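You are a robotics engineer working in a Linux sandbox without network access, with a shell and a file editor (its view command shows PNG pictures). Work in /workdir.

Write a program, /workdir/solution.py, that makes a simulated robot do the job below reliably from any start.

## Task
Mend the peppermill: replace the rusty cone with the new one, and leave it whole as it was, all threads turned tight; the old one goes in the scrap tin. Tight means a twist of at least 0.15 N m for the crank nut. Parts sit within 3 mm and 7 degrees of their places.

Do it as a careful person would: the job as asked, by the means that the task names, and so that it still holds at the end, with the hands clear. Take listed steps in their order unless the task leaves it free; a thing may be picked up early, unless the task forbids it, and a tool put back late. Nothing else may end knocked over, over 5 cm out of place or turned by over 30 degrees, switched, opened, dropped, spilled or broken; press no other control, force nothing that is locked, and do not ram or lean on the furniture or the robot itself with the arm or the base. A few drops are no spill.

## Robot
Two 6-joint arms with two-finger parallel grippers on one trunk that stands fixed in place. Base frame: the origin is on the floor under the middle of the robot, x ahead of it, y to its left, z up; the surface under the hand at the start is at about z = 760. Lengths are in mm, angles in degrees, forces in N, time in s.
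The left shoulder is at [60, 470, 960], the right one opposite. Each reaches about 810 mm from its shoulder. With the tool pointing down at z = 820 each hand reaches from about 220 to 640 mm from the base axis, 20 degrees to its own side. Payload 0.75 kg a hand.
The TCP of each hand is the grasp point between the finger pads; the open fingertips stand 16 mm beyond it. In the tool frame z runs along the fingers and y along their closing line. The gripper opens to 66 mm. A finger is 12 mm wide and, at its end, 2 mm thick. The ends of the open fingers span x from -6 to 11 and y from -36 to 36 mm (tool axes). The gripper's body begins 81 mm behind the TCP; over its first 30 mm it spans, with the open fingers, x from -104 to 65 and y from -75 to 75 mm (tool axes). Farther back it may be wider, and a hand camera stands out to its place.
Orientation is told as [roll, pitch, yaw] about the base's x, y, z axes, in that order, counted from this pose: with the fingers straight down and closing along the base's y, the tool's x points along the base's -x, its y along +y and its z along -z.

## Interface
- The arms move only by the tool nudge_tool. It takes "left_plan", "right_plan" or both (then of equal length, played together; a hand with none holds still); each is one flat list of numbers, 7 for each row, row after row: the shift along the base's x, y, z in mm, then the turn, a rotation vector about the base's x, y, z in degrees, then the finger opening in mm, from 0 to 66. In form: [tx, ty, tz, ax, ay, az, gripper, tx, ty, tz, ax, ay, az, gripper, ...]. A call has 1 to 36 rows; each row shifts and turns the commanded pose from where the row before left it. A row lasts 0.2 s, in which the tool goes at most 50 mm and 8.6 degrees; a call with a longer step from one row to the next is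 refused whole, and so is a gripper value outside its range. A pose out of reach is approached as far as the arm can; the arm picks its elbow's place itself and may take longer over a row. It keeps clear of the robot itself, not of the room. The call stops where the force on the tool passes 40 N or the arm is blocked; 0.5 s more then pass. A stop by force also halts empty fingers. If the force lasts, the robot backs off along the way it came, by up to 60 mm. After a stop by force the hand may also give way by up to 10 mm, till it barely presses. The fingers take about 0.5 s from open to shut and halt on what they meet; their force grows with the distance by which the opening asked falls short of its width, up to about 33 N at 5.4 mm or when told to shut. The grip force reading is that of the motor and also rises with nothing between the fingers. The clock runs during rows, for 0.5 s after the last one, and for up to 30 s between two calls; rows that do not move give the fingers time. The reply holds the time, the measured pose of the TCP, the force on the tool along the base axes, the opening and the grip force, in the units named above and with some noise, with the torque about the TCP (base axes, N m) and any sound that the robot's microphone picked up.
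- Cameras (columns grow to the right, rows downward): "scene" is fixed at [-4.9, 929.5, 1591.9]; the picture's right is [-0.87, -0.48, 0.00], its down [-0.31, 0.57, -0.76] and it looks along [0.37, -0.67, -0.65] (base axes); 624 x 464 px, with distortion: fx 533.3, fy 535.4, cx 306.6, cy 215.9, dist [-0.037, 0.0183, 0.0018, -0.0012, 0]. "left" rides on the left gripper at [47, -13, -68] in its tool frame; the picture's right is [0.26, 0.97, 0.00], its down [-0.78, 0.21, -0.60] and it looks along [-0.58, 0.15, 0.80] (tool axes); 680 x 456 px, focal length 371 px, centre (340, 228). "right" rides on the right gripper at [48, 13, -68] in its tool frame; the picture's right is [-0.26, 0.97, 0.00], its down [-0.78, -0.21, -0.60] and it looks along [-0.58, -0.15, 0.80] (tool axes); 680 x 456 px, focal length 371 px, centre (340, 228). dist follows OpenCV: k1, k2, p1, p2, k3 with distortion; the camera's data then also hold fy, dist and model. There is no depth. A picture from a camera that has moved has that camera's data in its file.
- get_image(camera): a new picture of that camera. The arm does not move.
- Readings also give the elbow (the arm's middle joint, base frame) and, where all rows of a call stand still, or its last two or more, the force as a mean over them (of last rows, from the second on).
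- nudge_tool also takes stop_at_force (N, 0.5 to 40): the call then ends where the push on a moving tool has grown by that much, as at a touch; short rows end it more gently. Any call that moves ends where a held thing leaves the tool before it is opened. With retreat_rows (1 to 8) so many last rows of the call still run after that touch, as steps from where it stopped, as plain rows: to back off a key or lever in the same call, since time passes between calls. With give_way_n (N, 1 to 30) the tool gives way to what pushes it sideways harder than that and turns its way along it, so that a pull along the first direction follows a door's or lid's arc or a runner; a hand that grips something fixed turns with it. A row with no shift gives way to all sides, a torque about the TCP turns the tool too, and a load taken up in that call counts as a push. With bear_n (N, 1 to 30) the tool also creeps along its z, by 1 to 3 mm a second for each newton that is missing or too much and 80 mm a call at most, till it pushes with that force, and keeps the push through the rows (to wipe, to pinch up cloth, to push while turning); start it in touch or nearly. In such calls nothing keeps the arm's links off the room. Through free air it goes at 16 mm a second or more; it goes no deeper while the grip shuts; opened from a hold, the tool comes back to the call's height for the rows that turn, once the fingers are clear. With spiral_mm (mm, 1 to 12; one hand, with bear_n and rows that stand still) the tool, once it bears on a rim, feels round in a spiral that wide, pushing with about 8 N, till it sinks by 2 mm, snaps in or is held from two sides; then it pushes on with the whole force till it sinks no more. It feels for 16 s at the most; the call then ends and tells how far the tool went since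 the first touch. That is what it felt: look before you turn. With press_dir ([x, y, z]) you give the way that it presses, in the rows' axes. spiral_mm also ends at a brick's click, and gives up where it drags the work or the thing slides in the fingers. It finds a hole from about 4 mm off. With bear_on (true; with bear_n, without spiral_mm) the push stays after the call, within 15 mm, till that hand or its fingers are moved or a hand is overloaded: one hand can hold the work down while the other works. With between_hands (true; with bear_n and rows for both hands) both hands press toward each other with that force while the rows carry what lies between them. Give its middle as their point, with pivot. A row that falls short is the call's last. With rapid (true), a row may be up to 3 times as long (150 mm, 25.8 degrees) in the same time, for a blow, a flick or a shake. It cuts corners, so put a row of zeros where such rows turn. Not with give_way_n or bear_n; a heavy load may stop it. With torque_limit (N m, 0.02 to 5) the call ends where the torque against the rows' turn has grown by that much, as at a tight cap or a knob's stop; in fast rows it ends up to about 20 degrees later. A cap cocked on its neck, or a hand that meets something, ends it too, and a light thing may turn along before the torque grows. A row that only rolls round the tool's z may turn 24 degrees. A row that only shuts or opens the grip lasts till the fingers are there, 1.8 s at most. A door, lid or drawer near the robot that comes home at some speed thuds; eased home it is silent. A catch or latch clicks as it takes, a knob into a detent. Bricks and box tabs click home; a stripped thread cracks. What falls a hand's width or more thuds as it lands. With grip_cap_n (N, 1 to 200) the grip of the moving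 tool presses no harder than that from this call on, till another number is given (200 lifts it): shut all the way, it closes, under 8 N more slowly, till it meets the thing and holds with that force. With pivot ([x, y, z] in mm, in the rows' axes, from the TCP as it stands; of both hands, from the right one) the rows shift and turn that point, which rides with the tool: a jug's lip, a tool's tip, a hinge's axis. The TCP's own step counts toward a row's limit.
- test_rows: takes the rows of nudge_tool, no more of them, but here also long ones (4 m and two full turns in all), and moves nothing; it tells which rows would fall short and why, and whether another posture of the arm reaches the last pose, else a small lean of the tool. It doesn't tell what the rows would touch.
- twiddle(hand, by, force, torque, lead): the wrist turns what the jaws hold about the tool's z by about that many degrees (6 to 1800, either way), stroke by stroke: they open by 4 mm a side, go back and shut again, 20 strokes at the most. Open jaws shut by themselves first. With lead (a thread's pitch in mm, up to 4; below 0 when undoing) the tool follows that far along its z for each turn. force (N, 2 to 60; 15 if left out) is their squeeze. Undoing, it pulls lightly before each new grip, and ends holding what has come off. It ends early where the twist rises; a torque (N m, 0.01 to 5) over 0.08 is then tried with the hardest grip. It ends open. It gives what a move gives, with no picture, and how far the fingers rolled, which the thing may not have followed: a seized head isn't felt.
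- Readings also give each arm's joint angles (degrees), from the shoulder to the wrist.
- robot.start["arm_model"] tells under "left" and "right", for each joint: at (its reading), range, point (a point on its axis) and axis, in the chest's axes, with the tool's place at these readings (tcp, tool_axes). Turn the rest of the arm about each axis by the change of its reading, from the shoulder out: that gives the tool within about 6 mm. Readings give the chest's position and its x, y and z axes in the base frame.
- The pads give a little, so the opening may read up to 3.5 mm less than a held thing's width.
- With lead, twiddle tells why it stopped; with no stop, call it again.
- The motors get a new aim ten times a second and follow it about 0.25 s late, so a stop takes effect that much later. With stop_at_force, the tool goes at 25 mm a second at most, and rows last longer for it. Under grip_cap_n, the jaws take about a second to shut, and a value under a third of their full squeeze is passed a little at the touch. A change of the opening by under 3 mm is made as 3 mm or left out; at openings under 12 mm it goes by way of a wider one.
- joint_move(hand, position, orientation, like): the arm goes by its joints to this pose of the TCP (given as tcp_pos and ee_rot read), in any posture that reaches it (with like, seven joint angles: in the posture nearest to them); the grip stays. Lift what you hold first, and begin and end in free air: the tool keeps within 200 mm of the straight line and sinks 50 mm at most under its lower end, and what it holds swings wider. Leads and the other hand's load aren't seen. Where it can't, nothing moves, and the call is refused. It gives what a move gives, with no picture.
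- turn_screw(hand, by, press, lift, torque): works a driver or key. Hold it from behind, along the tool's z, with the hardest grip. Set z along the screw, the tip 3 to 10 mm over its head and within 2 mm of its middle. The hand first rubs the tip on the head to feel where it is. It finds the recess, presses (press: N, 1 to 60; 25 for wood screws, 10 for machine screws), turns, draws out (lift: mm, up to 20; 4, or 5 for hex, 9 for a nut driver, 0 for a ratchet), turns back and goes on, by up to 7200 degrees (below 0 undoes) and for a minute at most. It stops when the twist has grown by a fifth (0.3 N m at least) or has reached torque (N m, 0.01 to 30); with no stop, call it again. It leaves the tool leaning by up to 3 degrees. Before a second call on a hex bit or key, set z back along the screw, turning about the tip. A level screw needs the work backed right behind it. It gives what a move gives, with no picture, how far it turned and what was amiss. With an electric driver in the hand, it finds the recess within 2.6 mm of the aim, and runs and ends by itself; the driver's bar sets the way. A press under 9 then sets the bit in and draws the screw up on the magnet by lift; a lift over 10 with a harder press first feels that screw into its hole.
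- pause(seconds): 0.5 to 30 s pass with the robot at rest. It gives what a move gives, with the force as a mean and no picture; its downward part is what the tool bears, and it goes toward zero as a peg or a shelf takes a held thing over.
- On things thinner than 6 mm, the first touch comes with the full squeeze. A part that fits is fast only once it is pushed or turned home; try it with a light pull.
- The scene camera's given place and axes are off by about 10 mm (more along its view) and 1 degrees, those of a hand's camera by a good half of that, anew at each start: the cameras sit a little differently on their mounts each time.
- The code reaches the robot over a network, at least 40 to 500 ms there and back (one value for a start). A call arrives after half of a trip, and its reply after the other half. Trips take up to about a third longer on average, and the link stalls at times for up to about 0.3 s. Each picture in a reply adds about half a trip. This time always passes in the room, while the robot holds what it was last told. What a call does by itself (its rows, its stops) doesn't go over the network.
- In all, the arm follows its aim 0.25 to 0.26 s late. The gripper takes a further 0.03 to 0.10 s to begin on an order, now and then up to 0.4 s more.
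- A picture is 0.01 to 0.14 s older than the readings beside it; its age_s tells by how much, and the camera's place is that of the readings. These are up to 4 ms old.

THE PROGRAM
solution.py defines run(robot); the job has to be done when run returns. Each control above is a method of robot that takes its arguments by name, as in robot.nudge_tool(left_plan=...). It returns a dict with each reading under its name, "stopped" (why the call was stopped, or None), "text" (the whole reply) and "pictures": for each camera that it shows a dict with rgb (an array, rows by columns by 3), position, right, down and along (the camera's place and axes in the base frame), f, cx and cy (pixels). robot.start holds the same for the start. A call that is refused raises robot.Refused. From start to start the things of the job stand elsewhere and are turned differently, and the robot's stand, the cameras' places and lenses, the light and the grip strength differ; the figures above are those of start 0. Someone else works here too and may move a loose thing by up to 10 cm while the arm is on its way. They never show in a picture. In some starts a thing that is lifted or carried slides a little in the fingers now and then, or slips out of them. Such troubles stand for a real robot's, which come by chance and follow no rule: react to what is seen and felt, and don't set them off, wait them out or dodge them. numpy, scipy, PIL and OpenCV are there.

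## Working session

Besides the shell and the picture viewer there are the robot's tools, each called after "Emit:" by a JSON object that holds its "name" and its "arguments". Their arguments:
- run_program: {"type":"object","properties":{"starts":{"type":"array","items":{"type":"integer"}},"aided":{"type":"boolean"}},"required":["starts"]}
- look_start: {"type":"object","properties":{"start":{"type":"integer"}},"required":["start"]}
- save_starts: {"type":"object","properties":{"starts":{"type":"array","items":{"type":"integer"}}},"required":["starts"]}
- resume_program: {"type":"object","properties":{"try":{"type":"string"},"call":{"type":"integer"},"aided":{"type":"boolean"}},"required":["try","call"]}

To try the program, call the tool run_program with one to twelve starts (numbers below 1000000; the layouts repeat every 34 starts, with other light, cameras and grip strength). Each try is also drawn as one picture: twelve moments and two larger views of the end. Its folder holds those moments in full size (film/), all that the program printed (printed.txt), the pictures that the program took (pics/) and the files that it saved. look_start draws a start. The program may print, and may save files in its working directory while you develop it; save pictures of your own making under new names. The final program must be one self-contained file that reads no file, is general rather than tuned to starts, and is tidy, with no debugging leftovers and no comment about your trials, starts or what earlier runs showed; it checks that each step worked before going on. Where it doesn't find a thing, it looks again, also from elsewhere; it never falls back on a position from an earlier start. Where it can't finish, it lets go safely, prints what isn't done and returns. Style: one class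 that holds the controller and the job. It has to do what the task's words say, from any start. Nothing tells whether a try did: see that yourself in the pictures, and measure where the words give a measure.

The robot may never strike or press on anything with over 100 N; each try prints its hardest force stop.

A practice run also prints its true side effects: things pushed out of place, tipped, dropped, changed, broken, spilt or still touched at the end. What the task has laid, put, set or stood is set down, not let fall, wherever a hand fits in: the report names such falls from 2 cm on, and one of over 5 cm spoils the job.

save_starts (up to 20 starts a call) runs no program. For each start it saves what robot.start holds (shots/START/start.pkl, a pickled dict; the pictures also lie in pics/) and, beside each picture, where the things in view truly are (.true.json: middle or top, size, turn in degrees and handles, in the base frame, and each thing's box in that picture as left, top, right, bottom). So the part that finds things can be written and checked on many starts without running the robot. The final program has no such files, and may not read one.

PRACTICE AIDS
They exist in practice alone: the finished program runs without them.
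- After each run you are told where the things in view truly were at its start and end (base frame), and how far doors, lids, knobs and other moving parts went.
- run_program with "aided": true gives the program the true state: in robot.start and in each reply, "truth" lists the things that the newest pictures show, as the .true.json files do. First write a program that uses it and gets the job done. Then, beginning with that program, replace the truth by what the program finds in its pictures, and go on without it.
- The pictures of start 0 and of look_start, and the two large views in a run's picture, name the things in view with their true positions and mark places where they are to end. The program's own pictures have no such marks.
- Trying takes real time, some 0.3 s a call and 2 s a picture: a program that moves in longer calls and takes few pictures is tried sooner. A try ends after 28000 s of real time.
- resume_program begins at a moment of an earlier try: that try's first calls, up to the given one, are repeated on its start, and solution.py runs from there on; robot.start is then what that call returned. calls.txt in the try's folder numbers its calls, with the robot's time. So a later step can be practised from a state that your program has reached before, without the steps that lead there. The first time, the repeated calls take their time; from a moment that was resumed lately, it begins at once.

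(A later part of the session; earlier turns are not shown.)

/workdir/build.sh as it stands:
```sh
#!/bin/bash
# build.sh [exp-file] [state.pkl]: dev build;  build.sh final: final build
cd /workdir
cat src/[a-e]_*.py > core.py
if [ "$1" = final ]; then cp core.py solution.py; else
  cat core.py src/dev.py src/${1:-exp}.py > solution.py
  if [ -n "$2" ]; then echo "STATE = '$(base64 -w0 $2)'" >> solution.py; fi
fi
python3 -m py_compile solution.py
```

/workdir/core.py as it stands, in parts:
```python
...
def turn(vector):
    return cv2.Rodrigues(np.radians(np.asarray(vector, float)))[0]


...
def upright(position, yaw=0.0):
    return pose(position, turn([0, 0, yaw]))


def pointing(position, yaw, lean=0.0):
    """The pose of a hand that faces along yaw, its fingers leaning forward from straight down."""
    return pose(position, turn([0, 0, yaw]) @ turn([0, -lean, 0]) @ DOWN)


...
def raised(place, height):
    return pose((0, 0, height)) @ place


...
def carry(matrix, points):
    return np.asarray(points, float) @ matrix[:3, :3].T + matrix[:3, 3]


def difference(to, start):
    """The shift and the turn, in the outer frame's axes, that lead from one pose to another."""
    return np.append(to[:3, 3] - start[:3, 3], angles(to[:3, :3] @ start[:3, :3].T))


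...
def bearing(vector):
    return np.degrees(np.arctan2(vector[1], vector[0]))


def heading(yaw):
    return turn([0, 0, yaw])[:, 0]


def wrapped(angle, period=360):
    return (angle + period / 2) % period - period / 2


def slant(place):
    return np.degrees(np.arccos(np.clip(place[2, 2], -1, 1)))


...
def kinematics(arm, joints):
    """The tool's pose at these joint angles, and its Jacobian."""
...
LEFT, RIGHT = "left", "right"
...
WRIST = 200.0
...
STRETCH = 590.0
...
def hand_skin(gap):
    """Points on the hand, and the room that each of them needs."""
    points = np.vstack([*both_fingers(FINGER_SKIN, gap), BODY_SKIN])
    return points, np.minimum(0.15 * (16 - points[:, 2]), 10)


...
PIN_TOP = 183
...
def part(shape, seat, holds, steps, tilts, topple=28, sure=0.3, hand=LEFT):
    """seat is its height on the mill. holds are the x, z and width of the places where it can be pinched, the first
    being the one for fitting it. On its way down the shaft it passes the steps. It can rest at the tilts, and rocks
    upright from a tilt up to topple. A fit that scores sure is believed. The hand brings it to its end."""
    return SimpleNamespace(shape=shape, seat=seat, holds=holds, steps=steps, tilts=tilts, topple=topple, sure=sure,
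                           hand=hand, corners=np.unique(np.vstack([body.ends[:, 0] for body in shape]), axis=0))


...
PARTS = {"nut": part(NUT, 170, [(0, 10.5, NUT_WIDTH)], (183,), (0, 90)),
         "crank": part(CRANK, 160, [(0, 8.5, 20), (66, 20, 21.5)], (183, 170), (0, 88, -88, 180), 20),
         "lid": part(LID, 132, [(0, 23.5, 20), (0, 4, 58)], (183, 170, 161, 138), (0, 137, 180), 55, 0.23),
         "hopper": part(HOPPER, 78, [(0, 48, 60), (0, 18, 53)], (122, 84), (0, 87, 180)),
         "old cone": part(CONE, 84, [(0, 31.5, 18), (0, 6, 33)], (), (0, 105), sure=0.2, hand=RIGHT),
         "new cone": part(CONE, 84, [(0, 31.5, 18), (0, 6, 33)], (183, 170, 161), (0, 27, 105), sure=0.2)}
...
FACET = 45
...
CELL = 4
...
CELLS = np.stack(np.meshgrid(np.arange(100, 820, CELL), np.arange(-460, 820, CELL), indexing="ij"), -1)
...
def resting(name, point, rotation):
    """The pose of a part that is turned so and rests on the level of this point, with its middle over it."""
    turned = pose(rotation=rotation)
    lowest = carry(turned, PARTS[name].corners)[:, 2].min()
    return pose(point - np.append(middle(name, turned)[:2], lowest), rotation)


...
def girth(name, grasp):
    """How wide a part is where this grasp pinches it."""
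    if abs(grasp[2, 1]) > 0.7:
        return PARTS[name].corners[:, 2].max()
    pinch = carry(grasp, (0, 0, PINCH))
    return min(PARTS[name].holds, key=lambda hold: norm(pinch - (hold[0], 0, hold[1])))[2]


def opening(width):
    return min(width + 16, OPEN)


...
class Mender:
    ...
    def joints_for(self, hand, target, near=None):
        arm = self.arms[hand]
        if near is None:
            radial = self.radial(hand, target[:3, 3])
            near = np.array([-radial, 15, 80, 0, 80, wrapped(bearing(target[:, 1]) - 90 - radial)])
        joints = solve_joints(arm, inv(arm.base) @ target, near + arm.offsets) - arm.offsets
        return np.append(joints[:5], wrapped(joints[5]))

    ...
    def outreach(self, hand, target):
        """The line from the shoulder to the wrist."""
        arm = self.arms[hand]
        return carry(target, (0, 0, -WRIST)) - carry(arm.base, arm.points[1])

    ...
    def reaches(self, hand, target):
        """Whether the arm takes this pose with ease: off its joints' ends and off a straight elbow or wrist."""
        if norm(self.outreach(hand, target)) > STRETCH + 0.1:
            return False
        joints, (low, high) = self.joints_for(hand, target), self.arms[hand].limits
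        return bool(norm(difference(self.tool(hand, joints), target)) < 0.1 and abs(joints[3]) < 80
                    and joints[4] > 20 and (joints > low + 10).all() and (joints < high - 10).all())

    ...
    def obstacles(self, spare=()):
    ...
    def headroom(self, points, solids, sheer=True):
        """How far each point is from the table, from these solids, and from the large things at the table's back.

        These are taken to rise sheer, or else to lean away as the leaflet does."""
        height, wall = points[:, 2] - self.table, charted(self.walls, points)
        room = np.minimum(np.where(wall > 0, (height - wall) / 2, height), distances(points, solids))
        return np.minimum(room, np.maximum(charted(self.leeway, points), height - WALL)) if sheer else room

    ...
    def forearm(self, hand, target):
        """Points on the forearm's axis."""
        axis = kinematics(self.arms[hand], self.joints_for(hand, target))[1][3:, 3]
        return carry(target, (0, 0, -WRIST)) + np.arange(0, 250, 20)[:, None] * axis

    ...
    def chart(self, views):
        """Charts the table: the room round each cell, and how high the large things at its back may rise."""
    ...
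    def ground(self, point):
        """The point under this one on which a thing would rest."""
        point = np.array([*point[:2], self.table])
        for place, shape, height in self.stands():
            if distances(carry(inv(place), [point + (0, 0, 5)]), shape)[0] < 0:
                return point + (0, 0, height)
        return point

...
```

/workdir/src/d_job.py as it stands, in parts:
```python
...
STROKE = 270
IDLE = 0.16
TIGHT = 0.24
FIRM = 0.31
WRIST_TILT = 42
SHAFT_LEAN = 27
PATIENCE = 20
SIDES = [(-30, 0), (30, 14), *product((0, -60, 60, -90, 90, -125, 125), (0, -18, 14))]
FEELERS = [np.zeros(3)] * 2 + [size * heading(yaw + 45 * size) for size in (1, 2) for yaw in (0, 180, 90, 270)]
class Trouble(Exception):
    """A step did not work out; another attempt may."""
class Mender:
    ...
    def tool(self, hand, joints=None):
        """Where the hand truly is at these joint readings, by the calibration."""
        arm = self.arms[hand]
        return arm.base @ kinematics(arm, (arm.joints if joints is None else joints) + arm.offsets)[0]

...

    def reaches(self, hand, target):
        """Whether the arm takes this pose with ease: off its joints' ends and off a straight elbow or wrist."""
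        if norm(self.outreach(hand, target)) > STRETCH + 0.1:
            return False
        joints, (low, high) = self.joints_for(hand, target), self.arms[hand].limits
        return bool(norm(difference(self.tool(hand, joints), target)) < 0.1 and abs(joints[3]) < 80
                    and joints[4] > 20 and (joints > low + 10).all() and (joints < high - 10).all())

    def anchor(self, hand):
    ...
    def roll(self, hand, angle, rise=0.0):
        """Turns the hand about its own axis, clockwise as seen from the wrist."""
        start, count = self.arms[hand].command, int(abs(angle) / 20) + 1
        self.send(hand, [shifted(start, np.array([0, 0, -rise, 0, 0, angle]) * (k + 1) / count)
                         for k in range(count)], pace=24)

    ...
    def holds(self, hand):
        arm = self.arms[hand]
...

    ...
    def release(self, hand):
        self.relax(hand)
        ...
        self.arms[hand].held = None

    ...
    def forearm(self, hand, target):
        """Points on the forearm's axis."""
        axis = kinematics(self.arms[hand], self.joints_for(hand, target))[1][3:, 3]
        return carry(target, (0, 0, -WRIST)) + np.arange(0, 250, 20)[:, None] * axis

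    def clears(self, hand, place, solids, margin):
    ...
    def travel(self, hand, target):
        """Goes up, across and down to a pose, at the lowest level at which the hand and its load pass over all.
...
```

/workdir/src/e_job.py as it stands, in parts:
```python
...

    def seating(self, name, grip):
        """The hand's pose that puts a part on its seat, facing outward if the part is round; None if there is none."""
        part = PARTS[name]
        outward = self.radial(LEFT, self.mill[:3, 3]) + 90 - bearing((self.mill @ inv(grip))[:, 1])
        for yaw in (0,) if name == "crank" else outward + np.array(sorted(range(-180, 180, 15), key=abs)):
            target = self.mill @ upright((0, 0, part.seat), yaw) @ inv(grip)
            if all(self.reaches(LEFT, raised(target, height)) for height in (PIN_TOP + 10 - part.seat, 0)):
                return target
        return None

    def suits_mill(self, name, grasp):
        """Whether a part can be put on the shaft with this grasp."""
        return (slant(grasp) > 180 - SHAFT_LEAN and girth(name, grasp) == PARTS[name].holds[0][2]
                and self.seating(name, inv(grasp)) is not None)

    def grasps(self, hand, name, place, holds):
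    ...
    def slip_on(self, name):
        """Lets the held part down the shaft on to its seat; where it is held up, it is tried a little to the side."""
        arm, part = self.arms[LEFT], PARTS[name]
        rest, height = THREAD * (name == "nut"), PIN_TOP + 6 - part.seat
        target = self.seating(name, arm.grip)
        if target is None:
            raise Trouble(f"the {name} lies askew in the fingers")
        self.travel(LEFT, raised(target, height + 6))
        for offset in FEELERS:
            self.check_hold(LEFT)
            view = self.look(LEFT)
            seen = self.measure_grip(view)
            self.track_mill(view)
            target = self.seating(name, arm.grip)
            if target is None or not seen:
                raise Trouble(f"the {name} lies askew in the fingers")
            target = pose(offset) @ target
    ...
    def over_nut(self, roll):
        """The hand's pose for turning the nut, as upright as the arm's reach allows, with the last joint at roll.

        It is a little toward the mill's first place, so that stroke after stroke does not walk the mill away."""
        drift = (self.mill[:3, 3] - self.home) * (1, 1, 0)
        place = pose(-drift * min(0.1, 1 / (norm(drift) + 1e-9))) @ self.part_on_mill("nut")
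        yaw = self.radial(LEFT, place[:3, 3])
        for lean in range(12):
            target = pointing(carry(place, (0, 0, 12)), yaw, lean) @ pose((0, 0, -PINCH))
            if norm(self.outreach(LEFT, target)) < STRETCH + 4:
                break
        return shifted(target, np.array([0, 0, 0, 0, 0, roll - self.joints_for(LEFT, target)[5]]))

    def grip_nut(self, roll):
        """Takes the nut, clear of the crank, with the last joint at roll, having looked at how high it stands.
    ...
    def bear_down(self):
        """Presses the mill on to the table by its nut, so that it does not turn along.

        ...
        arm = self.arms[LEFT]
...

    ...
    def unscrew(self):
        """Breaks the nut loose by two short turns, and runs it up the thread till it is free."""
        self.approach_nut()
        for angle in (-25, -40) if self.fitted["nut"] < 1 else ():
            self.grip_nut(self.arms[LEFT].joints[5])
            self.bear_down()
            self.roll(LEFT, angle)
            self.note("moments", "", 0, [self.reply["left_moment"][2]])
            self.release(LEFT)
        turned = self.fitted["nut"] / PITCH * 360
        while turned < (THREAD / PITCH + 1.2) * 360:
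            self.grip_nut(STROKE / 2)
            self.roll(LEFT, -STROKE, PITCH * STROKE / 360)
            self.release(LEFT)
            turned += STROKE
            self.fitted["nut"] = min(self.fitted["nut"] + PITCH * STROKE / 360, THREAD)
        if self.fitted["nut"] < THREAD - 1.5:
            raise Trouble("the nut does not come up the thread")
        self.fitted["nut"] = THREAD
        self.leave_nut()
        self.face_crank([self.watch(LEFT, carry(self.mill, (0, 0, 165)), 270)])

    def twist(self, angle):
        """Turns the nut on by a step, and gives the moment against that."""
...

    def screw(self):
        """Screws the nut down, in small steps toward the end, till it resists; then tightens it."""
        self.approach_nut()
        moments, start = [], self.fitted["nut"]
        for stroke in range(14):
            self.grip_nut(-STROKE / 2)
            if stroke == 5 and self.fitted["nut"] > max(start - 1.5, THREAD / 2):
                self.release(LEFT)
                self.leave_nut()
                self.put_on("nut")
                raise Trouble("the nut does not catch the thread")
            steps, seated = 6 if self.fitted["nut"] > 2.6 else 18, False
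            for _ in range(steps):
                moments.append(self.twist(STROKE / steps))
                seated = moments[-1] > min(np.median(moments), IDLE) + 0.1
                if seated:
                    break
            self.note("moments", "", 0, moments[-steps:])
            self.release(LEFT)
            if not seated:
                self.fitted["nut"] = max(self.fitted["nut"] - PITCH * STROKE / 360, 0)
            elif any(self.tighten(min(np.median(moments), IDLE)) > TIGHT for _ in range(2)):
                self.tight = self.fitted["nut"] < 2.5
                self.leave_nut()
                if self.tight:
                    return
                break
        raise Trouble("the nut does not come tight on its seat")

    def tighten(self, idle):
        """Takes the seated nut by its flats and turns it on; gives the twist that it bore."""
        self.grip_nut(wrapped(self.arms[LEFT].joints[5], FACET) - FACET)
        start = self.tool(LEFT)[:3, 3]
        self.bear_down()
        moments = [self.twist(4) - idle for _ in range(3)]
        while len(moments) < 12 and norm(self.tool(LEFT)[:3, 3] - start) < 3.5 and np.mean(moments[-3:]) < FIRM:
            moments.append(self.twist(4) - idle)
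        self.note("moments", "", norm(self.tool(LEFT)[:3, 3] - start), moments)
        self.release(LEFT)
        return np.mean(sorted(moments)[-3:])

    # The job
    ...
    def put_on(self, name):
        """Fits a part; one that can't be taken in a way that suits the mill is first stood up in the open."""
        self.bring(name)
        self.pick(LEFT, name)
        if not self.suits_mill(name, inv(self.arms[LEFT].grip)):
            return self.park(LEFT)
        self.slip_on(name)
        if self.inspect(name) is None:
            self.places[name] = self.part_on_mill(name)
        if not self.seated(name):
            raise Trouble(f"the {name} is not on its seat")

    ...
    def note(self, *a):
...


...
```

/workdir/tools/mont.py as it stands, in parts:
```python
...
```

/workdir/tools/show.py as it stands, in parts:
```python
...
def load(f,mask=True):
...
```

```bash
cd /workdir && sed -n 1,40p tools/show.py | cut -c1-220; cat > tools/t14.py <<'EOF'
import sys, pickle; sys.path.insert(0,'/workdir'); sys.path.insert(0,'/workdir/tools')
from core import *
np.set_printoptions(suppress=True, precision=1, linewidth=200)
def st(p):
    m = Mender.__new__(Mender); m.__dict__.update(pickle.load(open(p,'rb'))[0]); return m
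for n in (496, 525):
    m = st(f'runs/043_start109/state_{n}.pkl'); arm = m.arms[LEFT]; part = PARTS['crank']
    t = m.mill @ upright((0,0,part.seat)) @ inv(arm.grip)
    for h in (33, 0):
        T = raised(t, h); print(n, h, 'out', norm(m.outreach(LEFT, T)).round(1), m.joints_for(LEFT, T), 'lean', 180 - slant(inv(arm.grip)))
m = st('runs/043_start106/state_382.pkl'); arm = m.arms[RIGHT]; solids = m.obstacles(spare=['tin'])
grasp, radial = inv(arm.grip), m.radial(RIGHT, m.tin[:3, 3]); print('lean', 180-slant(grasp), m.table, m.tin[:3,3], m.ground(m.tin[:3,3]), {k: v[:3,3] for k,v in m.places.items()})
level = turn([0, 0, 90 - bearing(grasp[:, 1])])
for lean, swing in product((0, 8), (0, 45, -45, 90, -90, 180)):
    rotation = turn(heading(radial - 90) * lean) @ turn([0, 0, radial + swing]) @ level
    place = resting("old cone", m.ground(m.tin[:3, 3]), rotation); T = place @ grasp
    pts, need = hand_skin(opening(arm.width))
    print(lean, swing, round(slant(T)), m.reaches(RIGHT, T), m.reaches(RIGHT, raised(T, 40)), (m.headroom(carry(T, pts), solids) - need).min().round(1), (m.headroom(carry(T, pts), solids, False) - need).min().round(1), m.headroom(m.forearm(RIGHT, T), solids).min().round(1))
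EOF
python3 tools/t14.py
```

```text
import sys,pickle,glob; sys.path[:0]=['/workdir','/workdir/tools']
from core import *
from mont import mont
np.set_printoptions(suppress=True,precision=2,linewidth=160)
def load(f,mask=True):
    d=pickle.load(open(f[:-4]+'.pkl','rb'));rgb=cv2.imread(f)[:,:,::-1].copy()
    v=prepare(dict(rgb=rgb,f=370.7,cx=340,cy=228),d['camera']);v.d=d;v.name=f;v.rgb=rgb/255;v.hand=d['hand'];v.joints=d['joints'];v.gap=d['gap']
    if mask: v.free[silhouette(v,[solid(p) for p in both_fingers(FINGER_HULL,d['gap'])],d['tool'],4)]=0
    return v
def draw(v,items=(),scale=1,gamma=.7,mask=False):
    im=cv2.resize((255*v.rgb[:,:,::-1]**gamma).astype(np.uint8),None,fx=scale,fy=scale,interpolation=cv2.INTER_CUBIC)
    if mask:
        cs,_=cv2.findContours(1-v.free,cv2.RETR_LIST,cv2.CHAIN_APPROX_NONE);cv2.drawContours(im,[(c*scale).astype(int) for c in cs],-1,(255,0,0),1)
    for k,(s,p) in enumerate(items):
        c=contour(v,s,p)
        for q in c[1][c[3]]: cv2.circle(im,tuple(map(int,((q+.5)*scale-.5).round())),1 if scale>1.5 else 0,[(0,255,255),(255,0,255),(0,255,0),(0,0,255)][k%4],-1)
    return im
def millshape(f): return Mender.mill_shape(SimpleNamespace(fitted=f))

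def state(f):
    import __main__
    d,n,T=pickle.load(open(f,'rb'));m=Mender(SimpleNamespace(start=pickle.load(open('/workdir/shots/1/start.pkl','rb'))));fresh=m.arms;m.__dict__.update(d);m.T=T
    if 'open' not in d: m.open=ndimage.binary_fill_holes(m.room>0)
    if 'leeway' not in d: m.leeway=CELL*ndimage.distance_transform_edt(~ndimage.binary_opening(m.walls>0,iterations=4))
    for h in fresh:m.arms[h]=SimpleNamespace(**{**vars(fresh[h]),**vars(m.arms[h])})
    return m
def reaim(m,v):
    A=m.arms[v.d['hand']];tool=pose(A.shift)@kinematics(A,v.d['joints']+A.offsets)[0];v.camera=tool@A.mount;v.free[:]=1
    v.free[silhouette(v,[solid(p) for p in both_fingers(FINGER_HULL,v.d['gap'])],tool,4)]=0;return v
496 33 out 514.9 [ 47.   22.8  75.3  -3.6  79.5 165. ] lean 3.3713746073461834
496 0 out 502.3 [ 47.   24.1  79.6  -3.7  73.9 165.2] lean 3.3713746073461834
525 33 out 524.0 [ 46.7  24.8  71.9  -2.9  83.5 165. ] lean 1.7803464083713152
525 0 out 511.6 [ 46.7  26.   76.4  -3.   77.8 165.2] lean 1.7803464083713152
lean 3.7118820500235756 756.8471688258588 [ 520.4 -230.4  753.5] [ 520.4 -230.4  760.8] {'new cone': array([373.2, 296.4, 756.8]), 'nut': array([340. , 196. , 756.8]), 'crank': array([372.5, 395. , 756.8]), 'lid': array([420. , 484. , 756.8]), 'hopper': array([548. , 420. , 756.8])}
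0 0 176 True True 19.1 30.1 0.0
0 45 176 True True 30.1 30.1 0.0
0 -45 176 True True 26.9 30.1 0.0
0 90 176 True True 30.1 30.1 0.0
0 -90 176 True True 30.1 30.1 0.0
0 180 176 False False 30.1 30.1 0.0
8 0 168 True True 30.9 30.9 0.0
8 45 169 True True 29.4 29.4 0.0
8 -45 170 True True 29.9 29.9 0.0
8 90 170 True True 29.6 29.6 0.0
8 -90 172 True True 30.0 30.0 0.0
8 180 176 False False 32.4 32.4 0.0
```

```bash
cd /workdir && cat > tools/t15.py <<'EOF'
import sys, pickle, glob; sys.path.insert(0,'/workdir')
from core import *
ims=[]
for r in sys.argv[1:]:
    f=sorted(glob.glob(f'runs/{r}/state_*.pkl'), key=lambda s:int(s.split('_')[-1][:-4]))[0]
    m = Mender.__new__(Mender); m.__dict__.update(pickle.load(open(f,'rb'))[0])
    im=np.zeros((*m.room.shape,3),np.uint8); im[m.room>0]=(90,160,90); im[m.walls>0]=(0,120,255); im[m.leeway==0]=(0,0,220)
    for p,c in ((m.mill,(255,255,255)),(m.tin,(255,0,255)),(m.board,(0,255,255))):
        if p is not None: i,j=((p[:2,3]-CELLS[0,0])/CELL).astype(int); cv2.circle(im,(int(j),int(i)),8,c,1)
    im=im[::-1,::-1].copy(); cv2.putText(im,r[-3:],(2,172),0,.5,(255,255,255)); ims.append(np.pad(im,((2,2),(2,2),(0,0)),constant_values=128))
while len(ims)%4: ims.append(0*ims[0])
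cv2.imwrite('v/chart.png',np.vstack([np.hstack(ims[k:k+4]) for k in range(0,len(ims),4)]))
EOF
python3 tools/t15.py 043_start10{0,1,2,3,4,5,6,7,8,9}
```

```text
(no output)
```

View /workdir/v/chart.png

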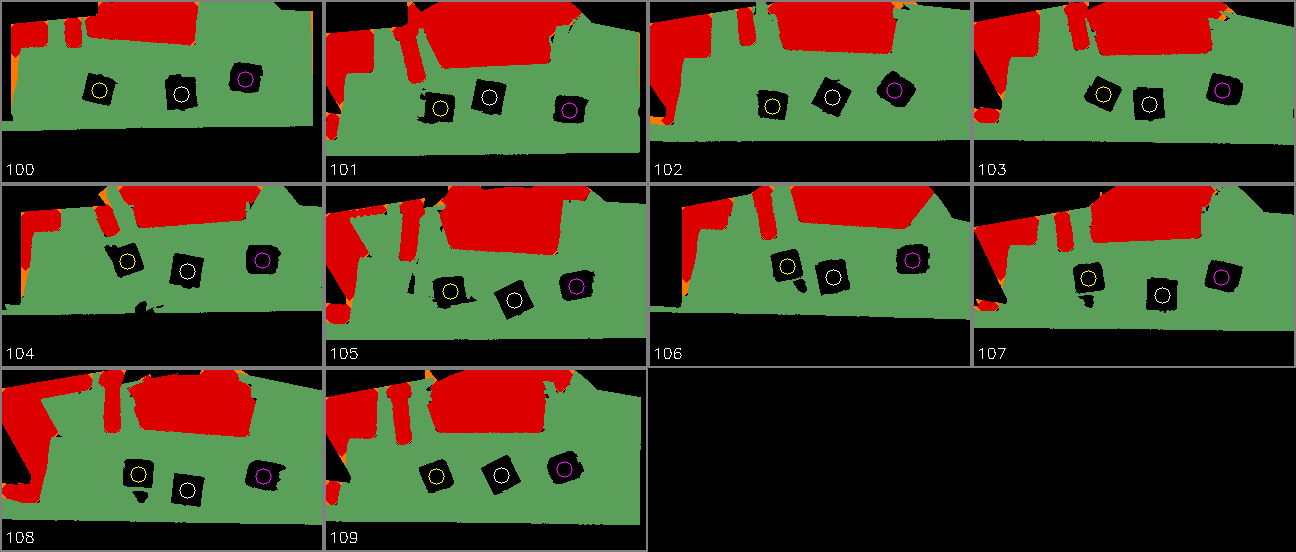

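```bash
cd /workdir && cat > tools/t14.py <<'EOF'
import sys, pickle; sys.path.insert(0,'/workdir'); sys.path.insert(0,'/workdir/tools')
from core import *
np.set_printoptions(suppress=True, precision=1, linewidth=200)
def st(p):
    m = Mender.__new__(Mender); m.__dict__.update(pickle.load(open(p,'rb'))[0]); return m
m = st('runs/043_start106/state_382.pkl'); solids = m.obstacles(spare=['tin'])
for h, p in ((RIGHT, (520,-230,800)), (LEFT, (450,300,800))):
    T = pointing(p, m.radial(h, np.array(p)))
    F = m.forearm(h, T); print(h, F[::4].round().tolist(), m.headroom(F, solids)[::2], m.arms[h].axes[3], m.arms[h].points[2:5].round().tolist())
EOF
python3 tools/t14.py; python3 - <<'EOF'
import pickle, numpy as np
for k in (0,1,4,9):
    s=pickle.load(open(f'/workdir/shots/{k}/start.pkl','rb'))
    for h in ('left','right'):
        m=s['arm_model'][h]; print(k,h,np.round(m['axis'][4],2), np.round(np.array(m['point'][5])-m['point'][3]))
EOF
```

```text
right [[520.0, -230.0, 1000.0], [585.0, -194.0, 970.0], [649.0, -158.0, 940.0], [714.0, -121.0, 910.0]] [131.   96.7  64.   32.    0.    0.    0. ] [0.5 0.9 0.1] [[119.0, -369.0, 1243.0], [218.0, -196.0, 1258.0], [268.0, -110.0, 1266.0]]
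left [[450.0, 300.0, 1000.0], [394.0, 325.0, 1051.0], [337.0, 349.0, 1103.0], [281.0, 374.0, 1154.0]] [156.2 185.6 212.3 239.  239.  212.1 185.2] [-0.6  0.8 -0.2] [[129.0, 387.0, 1246.0], [255.0, 235.0, 1280.0], [318.0, 159.0, 1297.0]]
0 left [-0.66 -0.75  0.  ] [199. 224.  -0.]
0 right [0.49 0.86 0.11] [147. 260.  33.]
1 left [-0.64  0.76 -0.05] [ 193. -230.   14.]
1 right [0.47 0.83 0.29] [142. 250.  86.]
4 left [-0.64  0.76 -0.15] [ 191. -227.   46.]
4 right [0.49 0.86 0.1 ] [148. 259.  31.]
9 left [-0.63  0.77 -0.07] [ 190. -231.   20.]
9 right [0.47 0.86 0.17] [142. 260.  50.]
```

```bash
cd /workdir && python3 - <<'EOF'
def sub(f, a, b):
    s = open(f).read(); assert s.count(a) == 1, (f, a, s.count(a)); open(f, 'w').write(s.replace(a, b))
D, E = 'src/d_job.py', 'src/e_job.py'
sub(D, '''        """Points on the forearm's axis."""
        axis = kinematics(self.arms[hand], self.joints_for(hand, target))[1][3:, 3]
        return carry(target, (0, 0, -WRIST)) + np.arange(0, 250, 20)[:, None] * axis
''', '''        """Points on the forearm's axis, from the wrist toward the elbow."""
        arm = self.arms[hand]
        axis = kinematics(arm, self.joints_for(hand, target))[1][3:, 3]
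        axis = axis * np.sign(arm.axes[3] @ (arm.points[2] - arm.points[4]))
        return carry(target, (0, 0, -WRIST)) + np.arange(0, 250, 20)[:, None] * axis
''')
sub(D, '''    def reaches(self, hand, target):
        """Whether the arm takes this pose with ease: off its joints' ends and off a straight elbow or wrist."""
        if norm(self.outreach(hand, target)) > STRETCH + 0.1:
            return False
        joints, (low, high) = self.joints_for(hand, target), self.arms[hand].limits
        return bool(norm(difference(self.tool(hand, joints), target)) < 0.1 and abs(joints[3]) < 80
                    and joints[4] > 20 and (joints > low + 10).all() and (joints < high - 10).all())
''', '''    def reaches(self, hand, target, grace=0):
        """Whether the arm takes this pose with ease: off its joints' ends and off a straight elbow or wrist.

        It may come nearer to these by grace, in mm or degrees."""
        if norm(self.outreach(hand, target)) > STRETCH + 0.1 + grace:
            return False
        joints, (low, high) = self.joints_for(hand, target), self.arms[hand].limits
        return bool(norm(difference(self.tool(hand, joints), target)) < 0.1 and abs(joints[3]) < 80 + grace
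                    and joints[4] > 20 - grace and np.minimum(joints - low, high - joints).min() > 10 - grace)
''')
sub(E, '''    def seating(self, name, grip):
''', '''    def seating(self, name, grip, grace):
''')
sub(E, '''            if all(self.reaches(LEFT, raised(target, height)) for height in (PIN_TOP + 10 - part.seat, 0)):
''', '''            if all(self.reaches(LEFT, raised(target, height), grace) for height in (PIN_TOP + 10 - part.seat, 0)):
''')
sub(E, '''    def suits_mill(self, name, grasp):
        """Whether a part can be put on the shaft with this grasp."""
        return (slant(grasp) > 180 - SHAFT_LEAN and girth(name, grasp) == PARTS[name].holds[0][2]
                and self.seating(name, inv(grasp)) is not None)
''', '''    def suits_mill(self, name, grasp, grace=0):
        """Whether a part can be put on the shaft with this grasp."""
        return (slant(grasp) > 180 - SHAFT_LEAN - grace and girth(name, grasp) == PARTS[name].holds[0][2]
                and self.seating(name, inv(grasp), grace) is not None)
''')
sub(E, '''        target = self.seating(name, arm.grip)
        if target is None:
            raise Trouble(f"the {name} lies askew in the fingers")
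        self.travel(LEFT, raised(target, height + 6))
''', '''        self.travel(LEFT, raised(self.seating(name, arm.grip, GRACE), height + 6))
''')
sub(E, '''            target = self.seating(name, arm.grip)
            if target is None or not seen:''', '''            target = self.seating(name, arm.grip, GRACE)
            if target is None or not seen:''')
sub(E, '''        if not self.suits_mill(name, inv(self.arms[LEFT].grip)):''', '''        if not self.suits_mill(name, inv(self.arms[LEFT].grip), GRACE / 2):''')
sub(D, '''SHAFT_LEAN = 27
''', '''SHAFT_LEAN = 27
GRACE = 4
''')
sub(E, '''roll - self.joints_for(LEFT, target)[5]]))''', '''self.joints_for(LEFT, target)[5] - roll]))''')
sub(E, '''            self.grip_nut(self.arms[LEFT].joints[5])
''', '''            self.grip_nut(wrapped(self.arms[LEFT].joints[5], FACET))
''')
sub(E, '''            self.grip_nut(STROKE / 2)
            self.roll(LEFT, -STROKE''', '''            self.grip_nut(-STROKE / 2)
            self.roll(LEFT, -STROKE''')
sub(E, '''        for stroke in range(14):
            self.grip_nut(-STROKE / 2)''', '''        for stroke in range(14):
            self.grip_nut(STROKE / 2)''')
sub(E, '''            elif any(self.tighten(min(np.median(moments), IDLE)) > TIGHT for _ in range(2)):''',
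       '''            elif any(self.tighten(min(np.median(moments), IDLE)) > enough for enough in (FIRM - 0.03, TIGHT, TIGHT)):''')
sub(E, '''        """Takes the seated nut by its flats and turns it on; gives the twist that it bore."""
        self.grip_nut(wrapped(self.arms[LEFT].joints[5], FACET) - FACET)
        start = self.tool(LEFT)[:3, 3]
        self.bear_down()
        moments = [self.twist(4) - idle for _ in range(3)]
        while len(moments) < 12 and norm(self.tool(LEFT)[:3, 3] - start) < 3.5 and np.mean(moments[-3:]) < FIRM:
            moments.append(self.twist(4) - idle)
        self.note("moments", "", norm(self.tool(LEFT)[:3, 3] - start), moments)
        self.release(LEFT)
        return np.mean(sorted(moments)[-3:])
''', '''        """Takes the seated nut by its flats and turns it on till it is firm or the pads slip; gives the twist borne."""
        self.grip_nut(wrapped(self.arms[LEFT].joints[5] + 3, FACET) + FACET)
        start = self.tool(LEFT)[:3, 3]
        self.bear_down()
        moments = [self.twist(4) - idle for _ in range(2)]
        for _ in range(10):
            moments.append(self.twist(4) - idle)
            borne = np.mean(sorted(moments)[-3:])
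            slipping = borne > TIGHT and moments[-1] < borne - 0.06 or norm(self.tool(LEFT)[:3, 3] - start) > 3.5
            if borne > FIRM or slipping:
                break
        self.note("moments", "", norm(self.tool(LEFT)[:3, 3] - start), moments)
        self.release(LEFT)
        return borne
''')
EOF
./build.sh exp && python3 tools/t14.py
sed -n 1,30p tools/t8.py | cut -c1-200
```

```text
right [[520.0, -230.0, 1000.0], [455.0, -266.0, 1030.0], [391.0, -302.0, 1060.0], [326.0, -339.0, 1090.0]] [131.  167.  203.7 239.2 222.2 237.3 229.2] [0.5 0.9 0.1] [[119.0, -369.0, 1243.0], [218.0, -196.0, 1258.0], [268.0, -110.0, 1266.0]]
left [[450.0, 300.0, 1000.0], [394.0, 325.0, 1051.0], [337.0, 349.0, 1103.0], [281.0, 374.0, 1154.0]] [156.2 185.6 212.3 239.  239.  212.1 185.2] [-0.6  0.8 -0.2] [[129.0, 387.0, 1246.0], [255.0, 235.0, 1280.0], [318.0, 159.0, 1297.0]]
from show import *
import time
seen=set()
for run in sorted(glob.glob('runs/03[3-9]_*'))[::-1]:
    s=int(run.split('start')[1])%34
    ns=sorted(int(f.split('_')[-1][:-4]) for f in glob.glob(run+'/state_*.pkl'))
    if s in seen or len(ns)<4: continue
    seen.add(s); m=state(run+'/state_%d.pkl'%ns[1]); t0=time.time(); out=[]
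    if m.mill is None: continue
    A=m.arms['left']
    for name in ['nut','crank','lid','hopper','old cone']:
        pl=m.part_on_mill(name); g=m.choose_grasp('left',name,pl)
        if g is None: out.append(name+' NONE'); break
        sheer=m.fits('left',pl@g,opening(girth(name,g)),m.obstacles([name,'mill']),PIN_TOP+10-PARTS[name].seat)
        A.held,A.grip,A.width=name,inv(g),girth(name,g); m.fitted.pop(name); A.joints=m.joints_for('left',raised(pl@g,PIN_TOP+10-PARTS[name].seat))
        try: p=m.choose_spot('left',name); m.places[name]=p; out.append('%d%s(%d,%d)'%(180-slant(g),'' if sheer else '!',*p[:2,3]))
        except Trouble as e: out.append(str(e))
        A.held=None
    if 'new cone' in m.places:
        pl=m.places['new cone']; g=m.choose_grasp('left','new cone',pl); g=m.choose_grasp('left','new cone',pl,True) if g is None else g
        out.append('nc t%d '%slant(pl)+('NONE' if g is None else '%d%s'%(180-slant(g),'' if m.fits('left',pl@g,opening(girth('new cone',g)),m.obstacles(['new cone']),35) else '!')))
    print(s,*out,'%.0fs'%(time.time()-t0),flush=True)
```

Emit:
{"name": "run_program", "arguments": {"starts": [110,111,112,113,114,115,116,117,118,119,120,121], "aided": false}}

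```text
start 110: the program ran to its end; ended at 1242 s after 738 calls; force stops 0; side effects: none; picture: runs/044_start110/film.png
truly, at the start (base frame, mm): peppermill middle [451.0, 99.0, 851.0], turned -114.0 degrees; new cone middle [501.0, 260.0, 789.0], turned 127.0 degrees; brass hopper middle [456.0, 97.0, 868.0], turned -114.0 degrees; hopper lid middle [456.0, 97.0, 906.0], turned -114.0 degrees; mill crank middle [443.0, 66.0, 938.0], turned -114.0 degrees; crank nut middle [456.0, 97.0, 940.0], turned -114.0 degrees; scrap top [517.0, -203.0, 764.0], turned -90.0 degrees; spares board middle [466.0, 270.0, 771.0], turned -78.0 degrees; scrap tin middle [517.0, -203.0, 772.0], turned -90.0 degrees
truly, at the end (base frame, mm): peppermill middle [454.0, 110.0, 851.0], turned -119.0 degrees; brass hopper middle [460.0, 107.0, 868.0], turned -119.0 degrees; hopper lid middle [459.0, 108.0, 906.0], turned -121.0 degrees; mill crank middle [441.0, 80.0, 938.0], turned -123.0 degrees; crank nut middle [459.0, 107.0, 940.0], turned 84.0 degrees; rusty cone middle [521.0, -204.0, 783.0], turned -157.0 degrees; scrap top [517.0, -203.0, 764.0], turned -90.0 degrees; spares board middle [466.0, 270.0, 771.0], turned -78.0 degrees; scrap tin middle [517.0, -203.0, 772.0], turned -90.0 degrees
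The peppermill is mended.

start 111: the program ran to its end; ended at 1637 s after 839 calls; force stops 0; side effects: none; picture: runs/044_start111/film.png
truly, at the start (base frame, mm): peppermill middle [426.0, 128.0, 851.0], turned -113.0 degrees; new cone middle [405.0, 375.0, 785.0], turned 58.0 degrees; brass hopper middle [432.0, 126.0, 868.0], turned -113.0 degrees; hopper lid middle [432.0, 126.0, 906.0], turned -113.0 degrees; mill crank middle [419.0, 95.0, 938.0], turned -113.0 degrees; crank nut middle [432.0, 126.0, 940.0], turned -113.0 degrees; scrap top [470.0, -204.0, 764.0], turned -81.0 degrees; scrap tin middle [470.0, -204.0, 772.0], turned -81.0 degrees; spares board middle [458.0, 333.0, 771.0], turned -61.0 degrees
truly, at the end (base frame, mm): peppermill middle [427.0, 133.0, 851.0], turned -115.0 degrees; brass hopper middle [433.0, 131.0, 868.0], turned 95.0 degrees; hopper lid middle [433.0, 131.0, 906.0], turned 63.0 degrees; mill crank middle [416.0, 101.0, 938.0], turned -119.0 degrees; crank nut middle [432.0, 131.0, 940.0], turned 73.0 degrees; rusty cone middle [472.0, -204.0, 783.0], turned -167.0 degrees; scrap top [470.0, -204.0, 764.0], turned -81.0 degrees; spares board middle [458.0, 333.0, 771.0], turned -61.0 degrees; scrap tin middle [470.0, -204.0, 772.0], turned -81.0 degrees
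truly, parts that move: nutcracker lever turns from 0 (shut) to 100 (open) degrees: 100 at the start, 100 to 100 on the way, 100 at the end
Setback: stopped in row 5 (left hand): the held thing left the tool; the commanded pose is now the measured one.
Setback: stopped in row 5 (left hand): the held thing left the tool; the commanded pose is now the measured one.
The peppermill is mended.

start 112: the program ran to its end; ended at 1479 s after 827 calls; force stops 0; side effects: none; picture: runs/044_start112/film.png
truly, at the start (base frame, mm): peppermill middle [430.0, 145.0, 851.0], turned -100.0 degrees; new cone middle [395.0, 318.0, 789.0], turned -71.0 degrees; brass hopper middle [436.0, 144.0, 868.0], turned -100.0 degrees; hopper lid middle [436.0, 144.0, 906.0], turned -100.0 degrees; mill crank middle [430.0, 111.0, 938.0], turned -100.0 degrees; crank nut middle [436.0, 144.0, 940.0], turned -100.0 degrees; scrap top [419.0, -100.0, 764.0], turned -114.0 degrees; scrap tin middle [419.0, -100.0, 772.0], turned -114.0 degrees; spares board middle [373.0, 363.0, 771.0], turned -84.0 degrees
truly, at the end (base frame, mm): peppermill middle [420.0, 154.0, 851.0], turned -104.0 degrees; brass hopper middle [426.0, 153.0, 868.0], turned -14.0 degrees; hopper lid middle [426.0, 153.0, 906.0], turned -105.0 degrees; mill crank middle [416.0, 121.0, 938.0], turned -108.0 degrees; crank nut middle [426.0, 153.0, 940.0], turned 106.0 degrees; rusty cone middle [424.0, -98.0, 783.0], turned -157.0 degrees; scrap top [419.0, -100.0, 764.0], turned -114.0 degrees; spares board middle [373.0, 363.0, 771.0], turned -84.0 degrees; scrap tin middle [419.0, -100.0, 772.0], turned -114.0 degrees
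truly, parts that move: nutcracker lever turns from 0 (shut) to 100 (open) degrees: 100 at the start, 100 to 100 on the way, 100 at the end
Setback: stopped in row 6 (left hand): the held thing left the tool; the commanded pose is now the measured one.
The peppermill is mended.

start 113: the program ran to its end; ended at 1377 s after 712 calls; force stops 0; side effects: none; picture: runs/044_start113/film.png
truly, at the start (base frame, mm): peppermill middle [424.0, 123.0, 851.0], turned -70.0 degrees; new cone middle [466.0, 423.0, 784.0], turned -118.0 degrees; brass hopper middle [430.0, 125.0, 868.0], turned -70.0 degrees; hopper lid middle [430.0, 125.0, 906.0], turned -70.0 degrees; mill crank middle [442.0, 94.0, 938.0], turned -70.0 degrees; crank nut middle [430.0, 125.0, 940.0], turned -70.0 degrees; scrap top [484.0, -143.0, 764.0], turned -109.0 degrees; scrap tin middle [484.0, -143.0, 772.0], turned -109.0 degrees
truly, at the end (base frame, mm): peppermill middle [424.0, 125.0, 851.0], turned -70.0 degrees; brass hopper middle [429.0, 126.0, 868.0], turned -26.0 degrees; hopper lid middle [429.0, 126.0, 906.0], turned -70.0 degrees; mill crank middle [438.0, 95.0, 938.0], turned -74.0 degrees; crank nut middle [429.0, 127.0, 940.0], turned 86.0 degrees; rusty cone middle [486.0, -143.0, 783.0], turned -103.0 degrees; spares board middle [491.0, 362.0, 771.0], turned -67.0 degrees; scrap tin middle [484.0, -143.0, 772.0], turned -109.0 degrees
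The peppermill is mended.

start 114: the program ran to its end; ended at 1185 s after 683 calls; force stops 0; side effects: none; picture: runs/044_start114/film.png
truly, at the start (base frame, mm): peppermill middle [377.0, 153.0, 851.0], turned -105.0 degrees; new cone middle [513.0, 365.0, 785.0], turned 120.0 degrees; brass hopper middle [383.0, 151.0, 868.0], turned -105.0 degrees; hopper lid middle [383.0, 151.0, 906.0], turned -105.0 degrees; mill crank middle [375.0, 119.0, 938.0], turned -105.0 degrees; crank nut middle [383.0, 151.0, 940.0], turned -105.0 degrees; scrap top [427.0, -114.0, 764.0], turned -74.0 degrees; scrap tin middle [427.0, -114.0, 772.0], turned -74.0 degrees; spares board middle [461.0, 414.0, 771.0], turned -103.0 degrees
truly, at the end (base frame, mm): peppermill middle [374.0, 160.0, 851.0], turned -106.0 degrees; brass hopper middle [379.0, 158.0, 868.0], turned -151.0 degrees; hopper lid middle [379.0, 159.0, 906.0], turned -107.0 degrees; mill crank middle [368.0, 127.0, 938.0], turned -110.0 degrees; crank nut middle [380.0, 159.0, 940.0], turned 104.0 degrees; rusty cone middle [428.0, -114.0, 783.0], turned 10.0 degrees; scrap top [427.0, -114.0, 764.0], turned -74.0 degrees; spares board middle [461.0, 414.0, 771.0], turned -103.0 degrees; scrap tin middle [427.0, -114.0, 772.0], turned -74.0 degrees
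The peppermill is mended.

start 115: the program ran to its end; ended at 1146 s after 678 calls; force stops 0; side effects: none; picture: runs/044_start115/film.png
truly, at the start (base frame, mm): peppermill middle [398.0, 151.0, 851.0], turned -104.0 degrees; new cone middle [418.0, 362.0, 789.0], turned 66.0 degrees; brass hopper middle [404.0, 150.0, 868.0], turned -104.0 degrees; hopper lid middle [404.0, 150.0, 906.0], turned -104.0 degrees; mill crank middle [396.0, 118.0, 938.0], turned -104.0 degrees; crank nut middle [404.0, 150.0, 940.0], turned -104.0 degrees; scrap top [485.0, -133.0, 764.0], turned -66.0 degrees; scrap tin middle [485.0, -133.0, 772.0], turned -66.0 degrees
truly, at the end (base frame, mm): peppermill middle [396.0, 155.0, 851.0], turned -106.0 degrees; brass hopper middle [402.0, 154.0, 868.0], turned 120.0 degrees; hopper lid middle [401.0, 154.0, 906.0], turned -106.0 degrees; mill crank middle [390.0, 122.0, 938.0], turned -110.0 degrees; crank nut middle [402.0, 153.0, 940.0], turned 95.0 degrees; spares board middle [437.0, 419.0, 771.0], turned -73.0 degrees; scrap tin middle [485.0, -133.0, 772.0], turned -66.0 degrees
The peppermill is mended.

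start 116: the program ran to its end; ended at 1226 s after 705 calls; force stops 0; side effects: none; picture: runs/044_start116/film.png
truly, at the start (base frame, mm): peppermill middle [425.0, 154.0, 851.0], turned -79.0 degrees; new cone middle [378.0, 397.0, 789.0], turned 1.0 degrees; brass hopper middle [431.0, 156.0, 868.0], turned -79.0 degrees; hopper lid middle [431.0, 156.0, 906.0], turned -79.0 degrees; mill crank middle [438.0, 123.0, 938.0], turned -79.0 degrees; crank nut middle [431.0, 156.0, 940.0], turned -79.0 degrees; scrap top [422.0, -172.0, 764.0], turned -61.0 degrees; spares board middle [374.0, 354.0, 771.0], turned -110.0 degrees; scrap tin middle [422.0, -172.0, 772.0], turned -61.0 degrees; peppermill leaflet middle [664.0, 131.0, 893.0], turned -87.0 degrees
truly, at the end (base frame, mm): peppermill middle [426.0, 155.0, 851.0], turned -80.0 degrees; brass hopper middle [433.0, 156.0, 868.0], turned 84.0 degrees; hopper lid middle [433.0, 156.0, 906.0], turned -87.0 degrees; mill crank middle [436.0, 123.0, 938.0], turned -84.0 degrees; crank nut middle [432.0, 156.0, 940.0], turned 141.0 degrees; rusty cone middle [427.0, -172.0, 783.0], turned -134.0 degrees; scrap top [422.0, -172.0, 764.0], turned -61.0 degrees; spares board middle [374.0, 354.0, 771.0], turned -110.0 degrees; scrap tin middle [422.0, -172.0, 772.0], turned -61.0 degrees
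truly, parts that move: nutcracker lever turns from 0 (shut) to 100 (open) degrees: 100 at the start, 100 to 100 on the way, 100 at the end
Setback: the crank is not where it was.
The peppermill is mended.

start 117: the program ran to its end; ended at 1617 s after 887 calls; force stops 0; side effects: none; picture: runs/044_start117/film.png
truly, at the start (base frame, mm): peppermill middle [387.0, 68.0, 851.0], turned -117.0 degrees; new cone middle [355.0, 406.0, 789.0], turned 167.0 degrees; brass hopper middle [392.0, 65.0, 868.0], turned -117.0 degrees; hopper lid middle [392.0, 65.0, 906.0], turned -117.0 degrees; mill crank middle [377.0, 35.0, 938.0], turned -117.0 degrees; crank nut middle [392.0, 65.0, 940.0], turned -117.0 degrees; scrap top [402.0, -136.0, 764.0], turned -93.0 degrees; scrap tin middle [402.0, -136.0, 772.0], turned -93.0 degrees; spares board middle [396.0, 402.0, 771.0], turned -124.0 degrees
truly, at the end (base frame, mm): peppermill middle [386.0, 74.0, 851.0], turned -113.0 degrees; brass hopper middle [391.0, 72.0, 868.0], turned -104.0 degrees; hopper lid middle [392.0, 72.0, 906.0], turned -116.0 degrees; mill crank middle [376.0, 42.0, 938.0], turned -117.0 degrees; crank nut middle [392.0, 72.0, 940.0], turned 70.0 degrees; rusty cone middle [404.0, -136.0, 783.0], turned -171.0 degrees; scrap top [403.0, -136.0, 764.0], turned -94.0 degrees; spares board middle [396.0, 401.0, 771.0], turned -124.0 degrees; scrap tin middle [403.0, -136.0, 772.0], turned -94.0 degrees
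Setback: stopped in row 14 (left hand): the held thing left the tool; the commanded pose is now the measured one.
Setback: stopped in row 7 (right hand): the held thing left the tool; the commanded pose is now the measured one.
Setback: stopped in row 2 (left hand): the held thing left the tool; the commanded pose is now the measured one.
The peppermill is mended.

start 118: the program ran to its end; ended at 1237 s after 702 calls; force stops 0; side effects: none; picture: runs/044_start118/film.png
truly, at the start (base frame, mm): peppermill middle [372.0, 113.0, 851.0], turned -121.0 degrees; new cone middle [427.0, 252.0, 784.0], turned 67.0 degrees; brass hopper middle [377.0, 110.0, 868.0], turned -121.0 degrees; hopper lid middle [377.0, 110.0, 906.0], turned -121.0 degrees; mill crank middle [360.0, 81.0, 938.0], turned -121.0 degrees; crank nut middle [377.0, 110.0, 940.0], turned -121.0 degrees; scrap top [469.0, -181.0, 764.0], turned -78.0 degrees; scrap tin middle [469.0, -181.0, 772.0], turned -78.0 degrees; spares board middle [421.0, 320.0, 771.0], turned -71.0 degrees
truly, at the end (base frame, mm): peppermill middle [376.0, 115.0, 851.0], turned -124.0 degrees; brass hopper middle [381.0, 112.0, 868.0], turned -80.0 degrees; hopper lid middle [381.0, 112.0, 906.0], turned -126.0 degrees; mill crank middle [360.0, 86.0, 938.0], turned -128.0 degrees; crank nut middle [381.0, 112.0, 940.0], turned 82.0 degrees; spares board middle [420.0, 320.0, 771.0], turned -71.0 degrees; scrap tin middle [469.0, -181.0, 772.0], turned -78.0 degrees
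The peppermill is mended.

start 119: the program ran to its end; ended at 1266 s after 761 calls; force stops 0; side effects: none; picture: runs/044_start119/film.png
truly, at the start (base frame, mm): peppermill middle [378.0, 87.0, 851.0], turned -104.0 degrees; new cone middle [357.0, 366.0, 789.0], turned -165.0 degrees; brass hopper middle [384.0, 85.0, 868.0], turned -104.0 degrees; hopper lid middle [384.0, 85.0, 906.0], turned -104.0 degrees; mill crank middle [376.0, 53.0, 938.0], turned -104.0 degrees; crank nut middle [384.0, 85.0, 940.0], turned -104.0 degrees; scrap top [424.0, -175.0, 764.0], turned -79.0 degrees; scrap tin middle [424.0, -175.0, 772.0], turned -79.0 degrees; spares board middle [399.0, 379.0, 771.0], turned -79.0 degrees; peppermill leaflet middle [657.0, 128.0, 893.0], turned -94.0 degrees
truly, at the end (base frame, mm): peppermill middle [386.0, 96.0, 851.0], turned -111.0 degrees; brass hopper middle [392.0, 93.0, 868.0], turned -69.0 degrees; hopper lid middle [392.0, 94.0, 906.0], turned -67.0 degrees; mill crank middle [377.0, 64.0, 938.0], turned -116.0 degrees; crank nut middle [392.0, 94.0, 940.0], turned 74.0 degrees; rusty cone middle [427.0, -177.0, 783.0], turned -144.0 degrees; scrap top [424.0, -175.0, 764.0], turned -79.0 degrees; spares board middle [399.0, 379.0, 771.0], turned -79.0 degrees; scrap tin middle [424.0, -175.0, 772.0], turned -79.0 degrees
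Setback: stopped in row 4 (left hand): the held thing left the tool; the commanded pose is now the measured one.
The peppermill is mended.

start 120: the program ran to its end; ended at 1281 s after 762 calls; force stops 0; side effects: none; picture: runs/044_start120/film.png
truly, at the start (base frame, mm): peppermill middle [463.0, 108.0, 851.0], turned -64.0 degrees; new cone middle [520.0, 345.0, 789.0], turned 4.0 degrees; brass hopper middle [469.0, 110.0, 868.0], turned -64.0 degrees; hopper lid middle [469.0, 110.0, 906.0], turned -64.0 degrees; mill crank middle [483.0, 80.0, 938.0], turned -64.0 degrees; crank nut middle [469.0, 110.0, 940.0], turned -64.0 degrees; scrap top [525.0, -166.0, 764.0], turned -62.0 degrees; spares board middle [522.0, 310.0, 771.0], turned -111.0 degrees; scrap tin middle [525.0, -166.0, 772.0], turned -62.0 degrees
truly, at the end (base frame, mm): peppermill middle [453.0, 114.0, 851.0], turned -65.0 degrees; brass hopper middle [458.0, 116.0, 868.0], turned -71.0 degrees; hopper lid middle [458.0, 116.0, 906.0], turned -60.0 degrees; mill crank middle [471.0, 85.0, 938.0], turned -69.0 degrees; crank nut middle [459.0, 117.0, 940.0], turned 102.0 degrees; rusty cone middle [524.0, -165.0, 783.0], turned -96.0 degrees; spares board middle [522.0, 310.0, 771.0], turned -111.0 degrees; scrap tin middle [525.0, -166.0, 772.0], turned -62.0 degrees
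The peppermill is mended.

start 121: the program ran to its end; ended at 1265 s after 728 calls; force stops 0; side effects: none; picture: runs/044_start121/film.png
truly, at the start (base frame, mm): peppermill middle [399.0, 107.0, 851.0], turned -86.0 degrees; new cone middle [447.0, 270.0, 784.0], turned -116.0 degrees; brass hopper middle [405.0, 107.0, 868.0], turned -86.0 degrees; hopper lid middle [405.0, 107.0, 906.0], turned -86.0 degrees; mill crank middle [407.0, 74.0, 938.0], turned -86.0 degrees; crank nut middle [405.0, 107.0, 940.0], turned -86.0 degrees; scrap top [415.0, -207.0, 764.0], turned -93.0 degrees; scrap tin middle [415.0, -207.0, 772.0], turned -93.0 degrees; spares board middle [453.0, 333.0, 771.0], turned -94.0 degrees; peppermill leaflet middle [707.0, 59.0, 893.0], turned -94.0 degrees
truly, at the end (base frame, mm): peppermill middle [400.0, 111.0, 851.0], turned -89.0 degrees; brass hopper middle [407.0, 111.0, 868.0], turned 166.0 degrees; hopper lid middle [407.0, 111.0, 906.0], turned 180.0 degrees; mill crank middle [405.0, 78.0, 938.0], turned -92.0 degrees; crank nut middle [406.0, 111.0, 940.0], turned 132.0 degrees; rusty cone middle [416.0, -206.0, 783.0], turned -123.0 degrees; scrap top [415.0, -207.0, 764.0], turned -93.0 degrees; spares board middle [453.0, 333.0, 771.0], turned -94.0 degrees; scrap tin middle [415.0, -207.0, 772.0], turned -93.0 degrees
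truly, parts that move: nutcracker lever turns from 0 (shut) to 100 (open) degrees: 100 at the start, 100 to 100 on the way, 100 at the end
Setback: stopped in row 3 (left hand): the held thing left the tool; the commanded pose is now the measured one.
The peppermill is mended.
```

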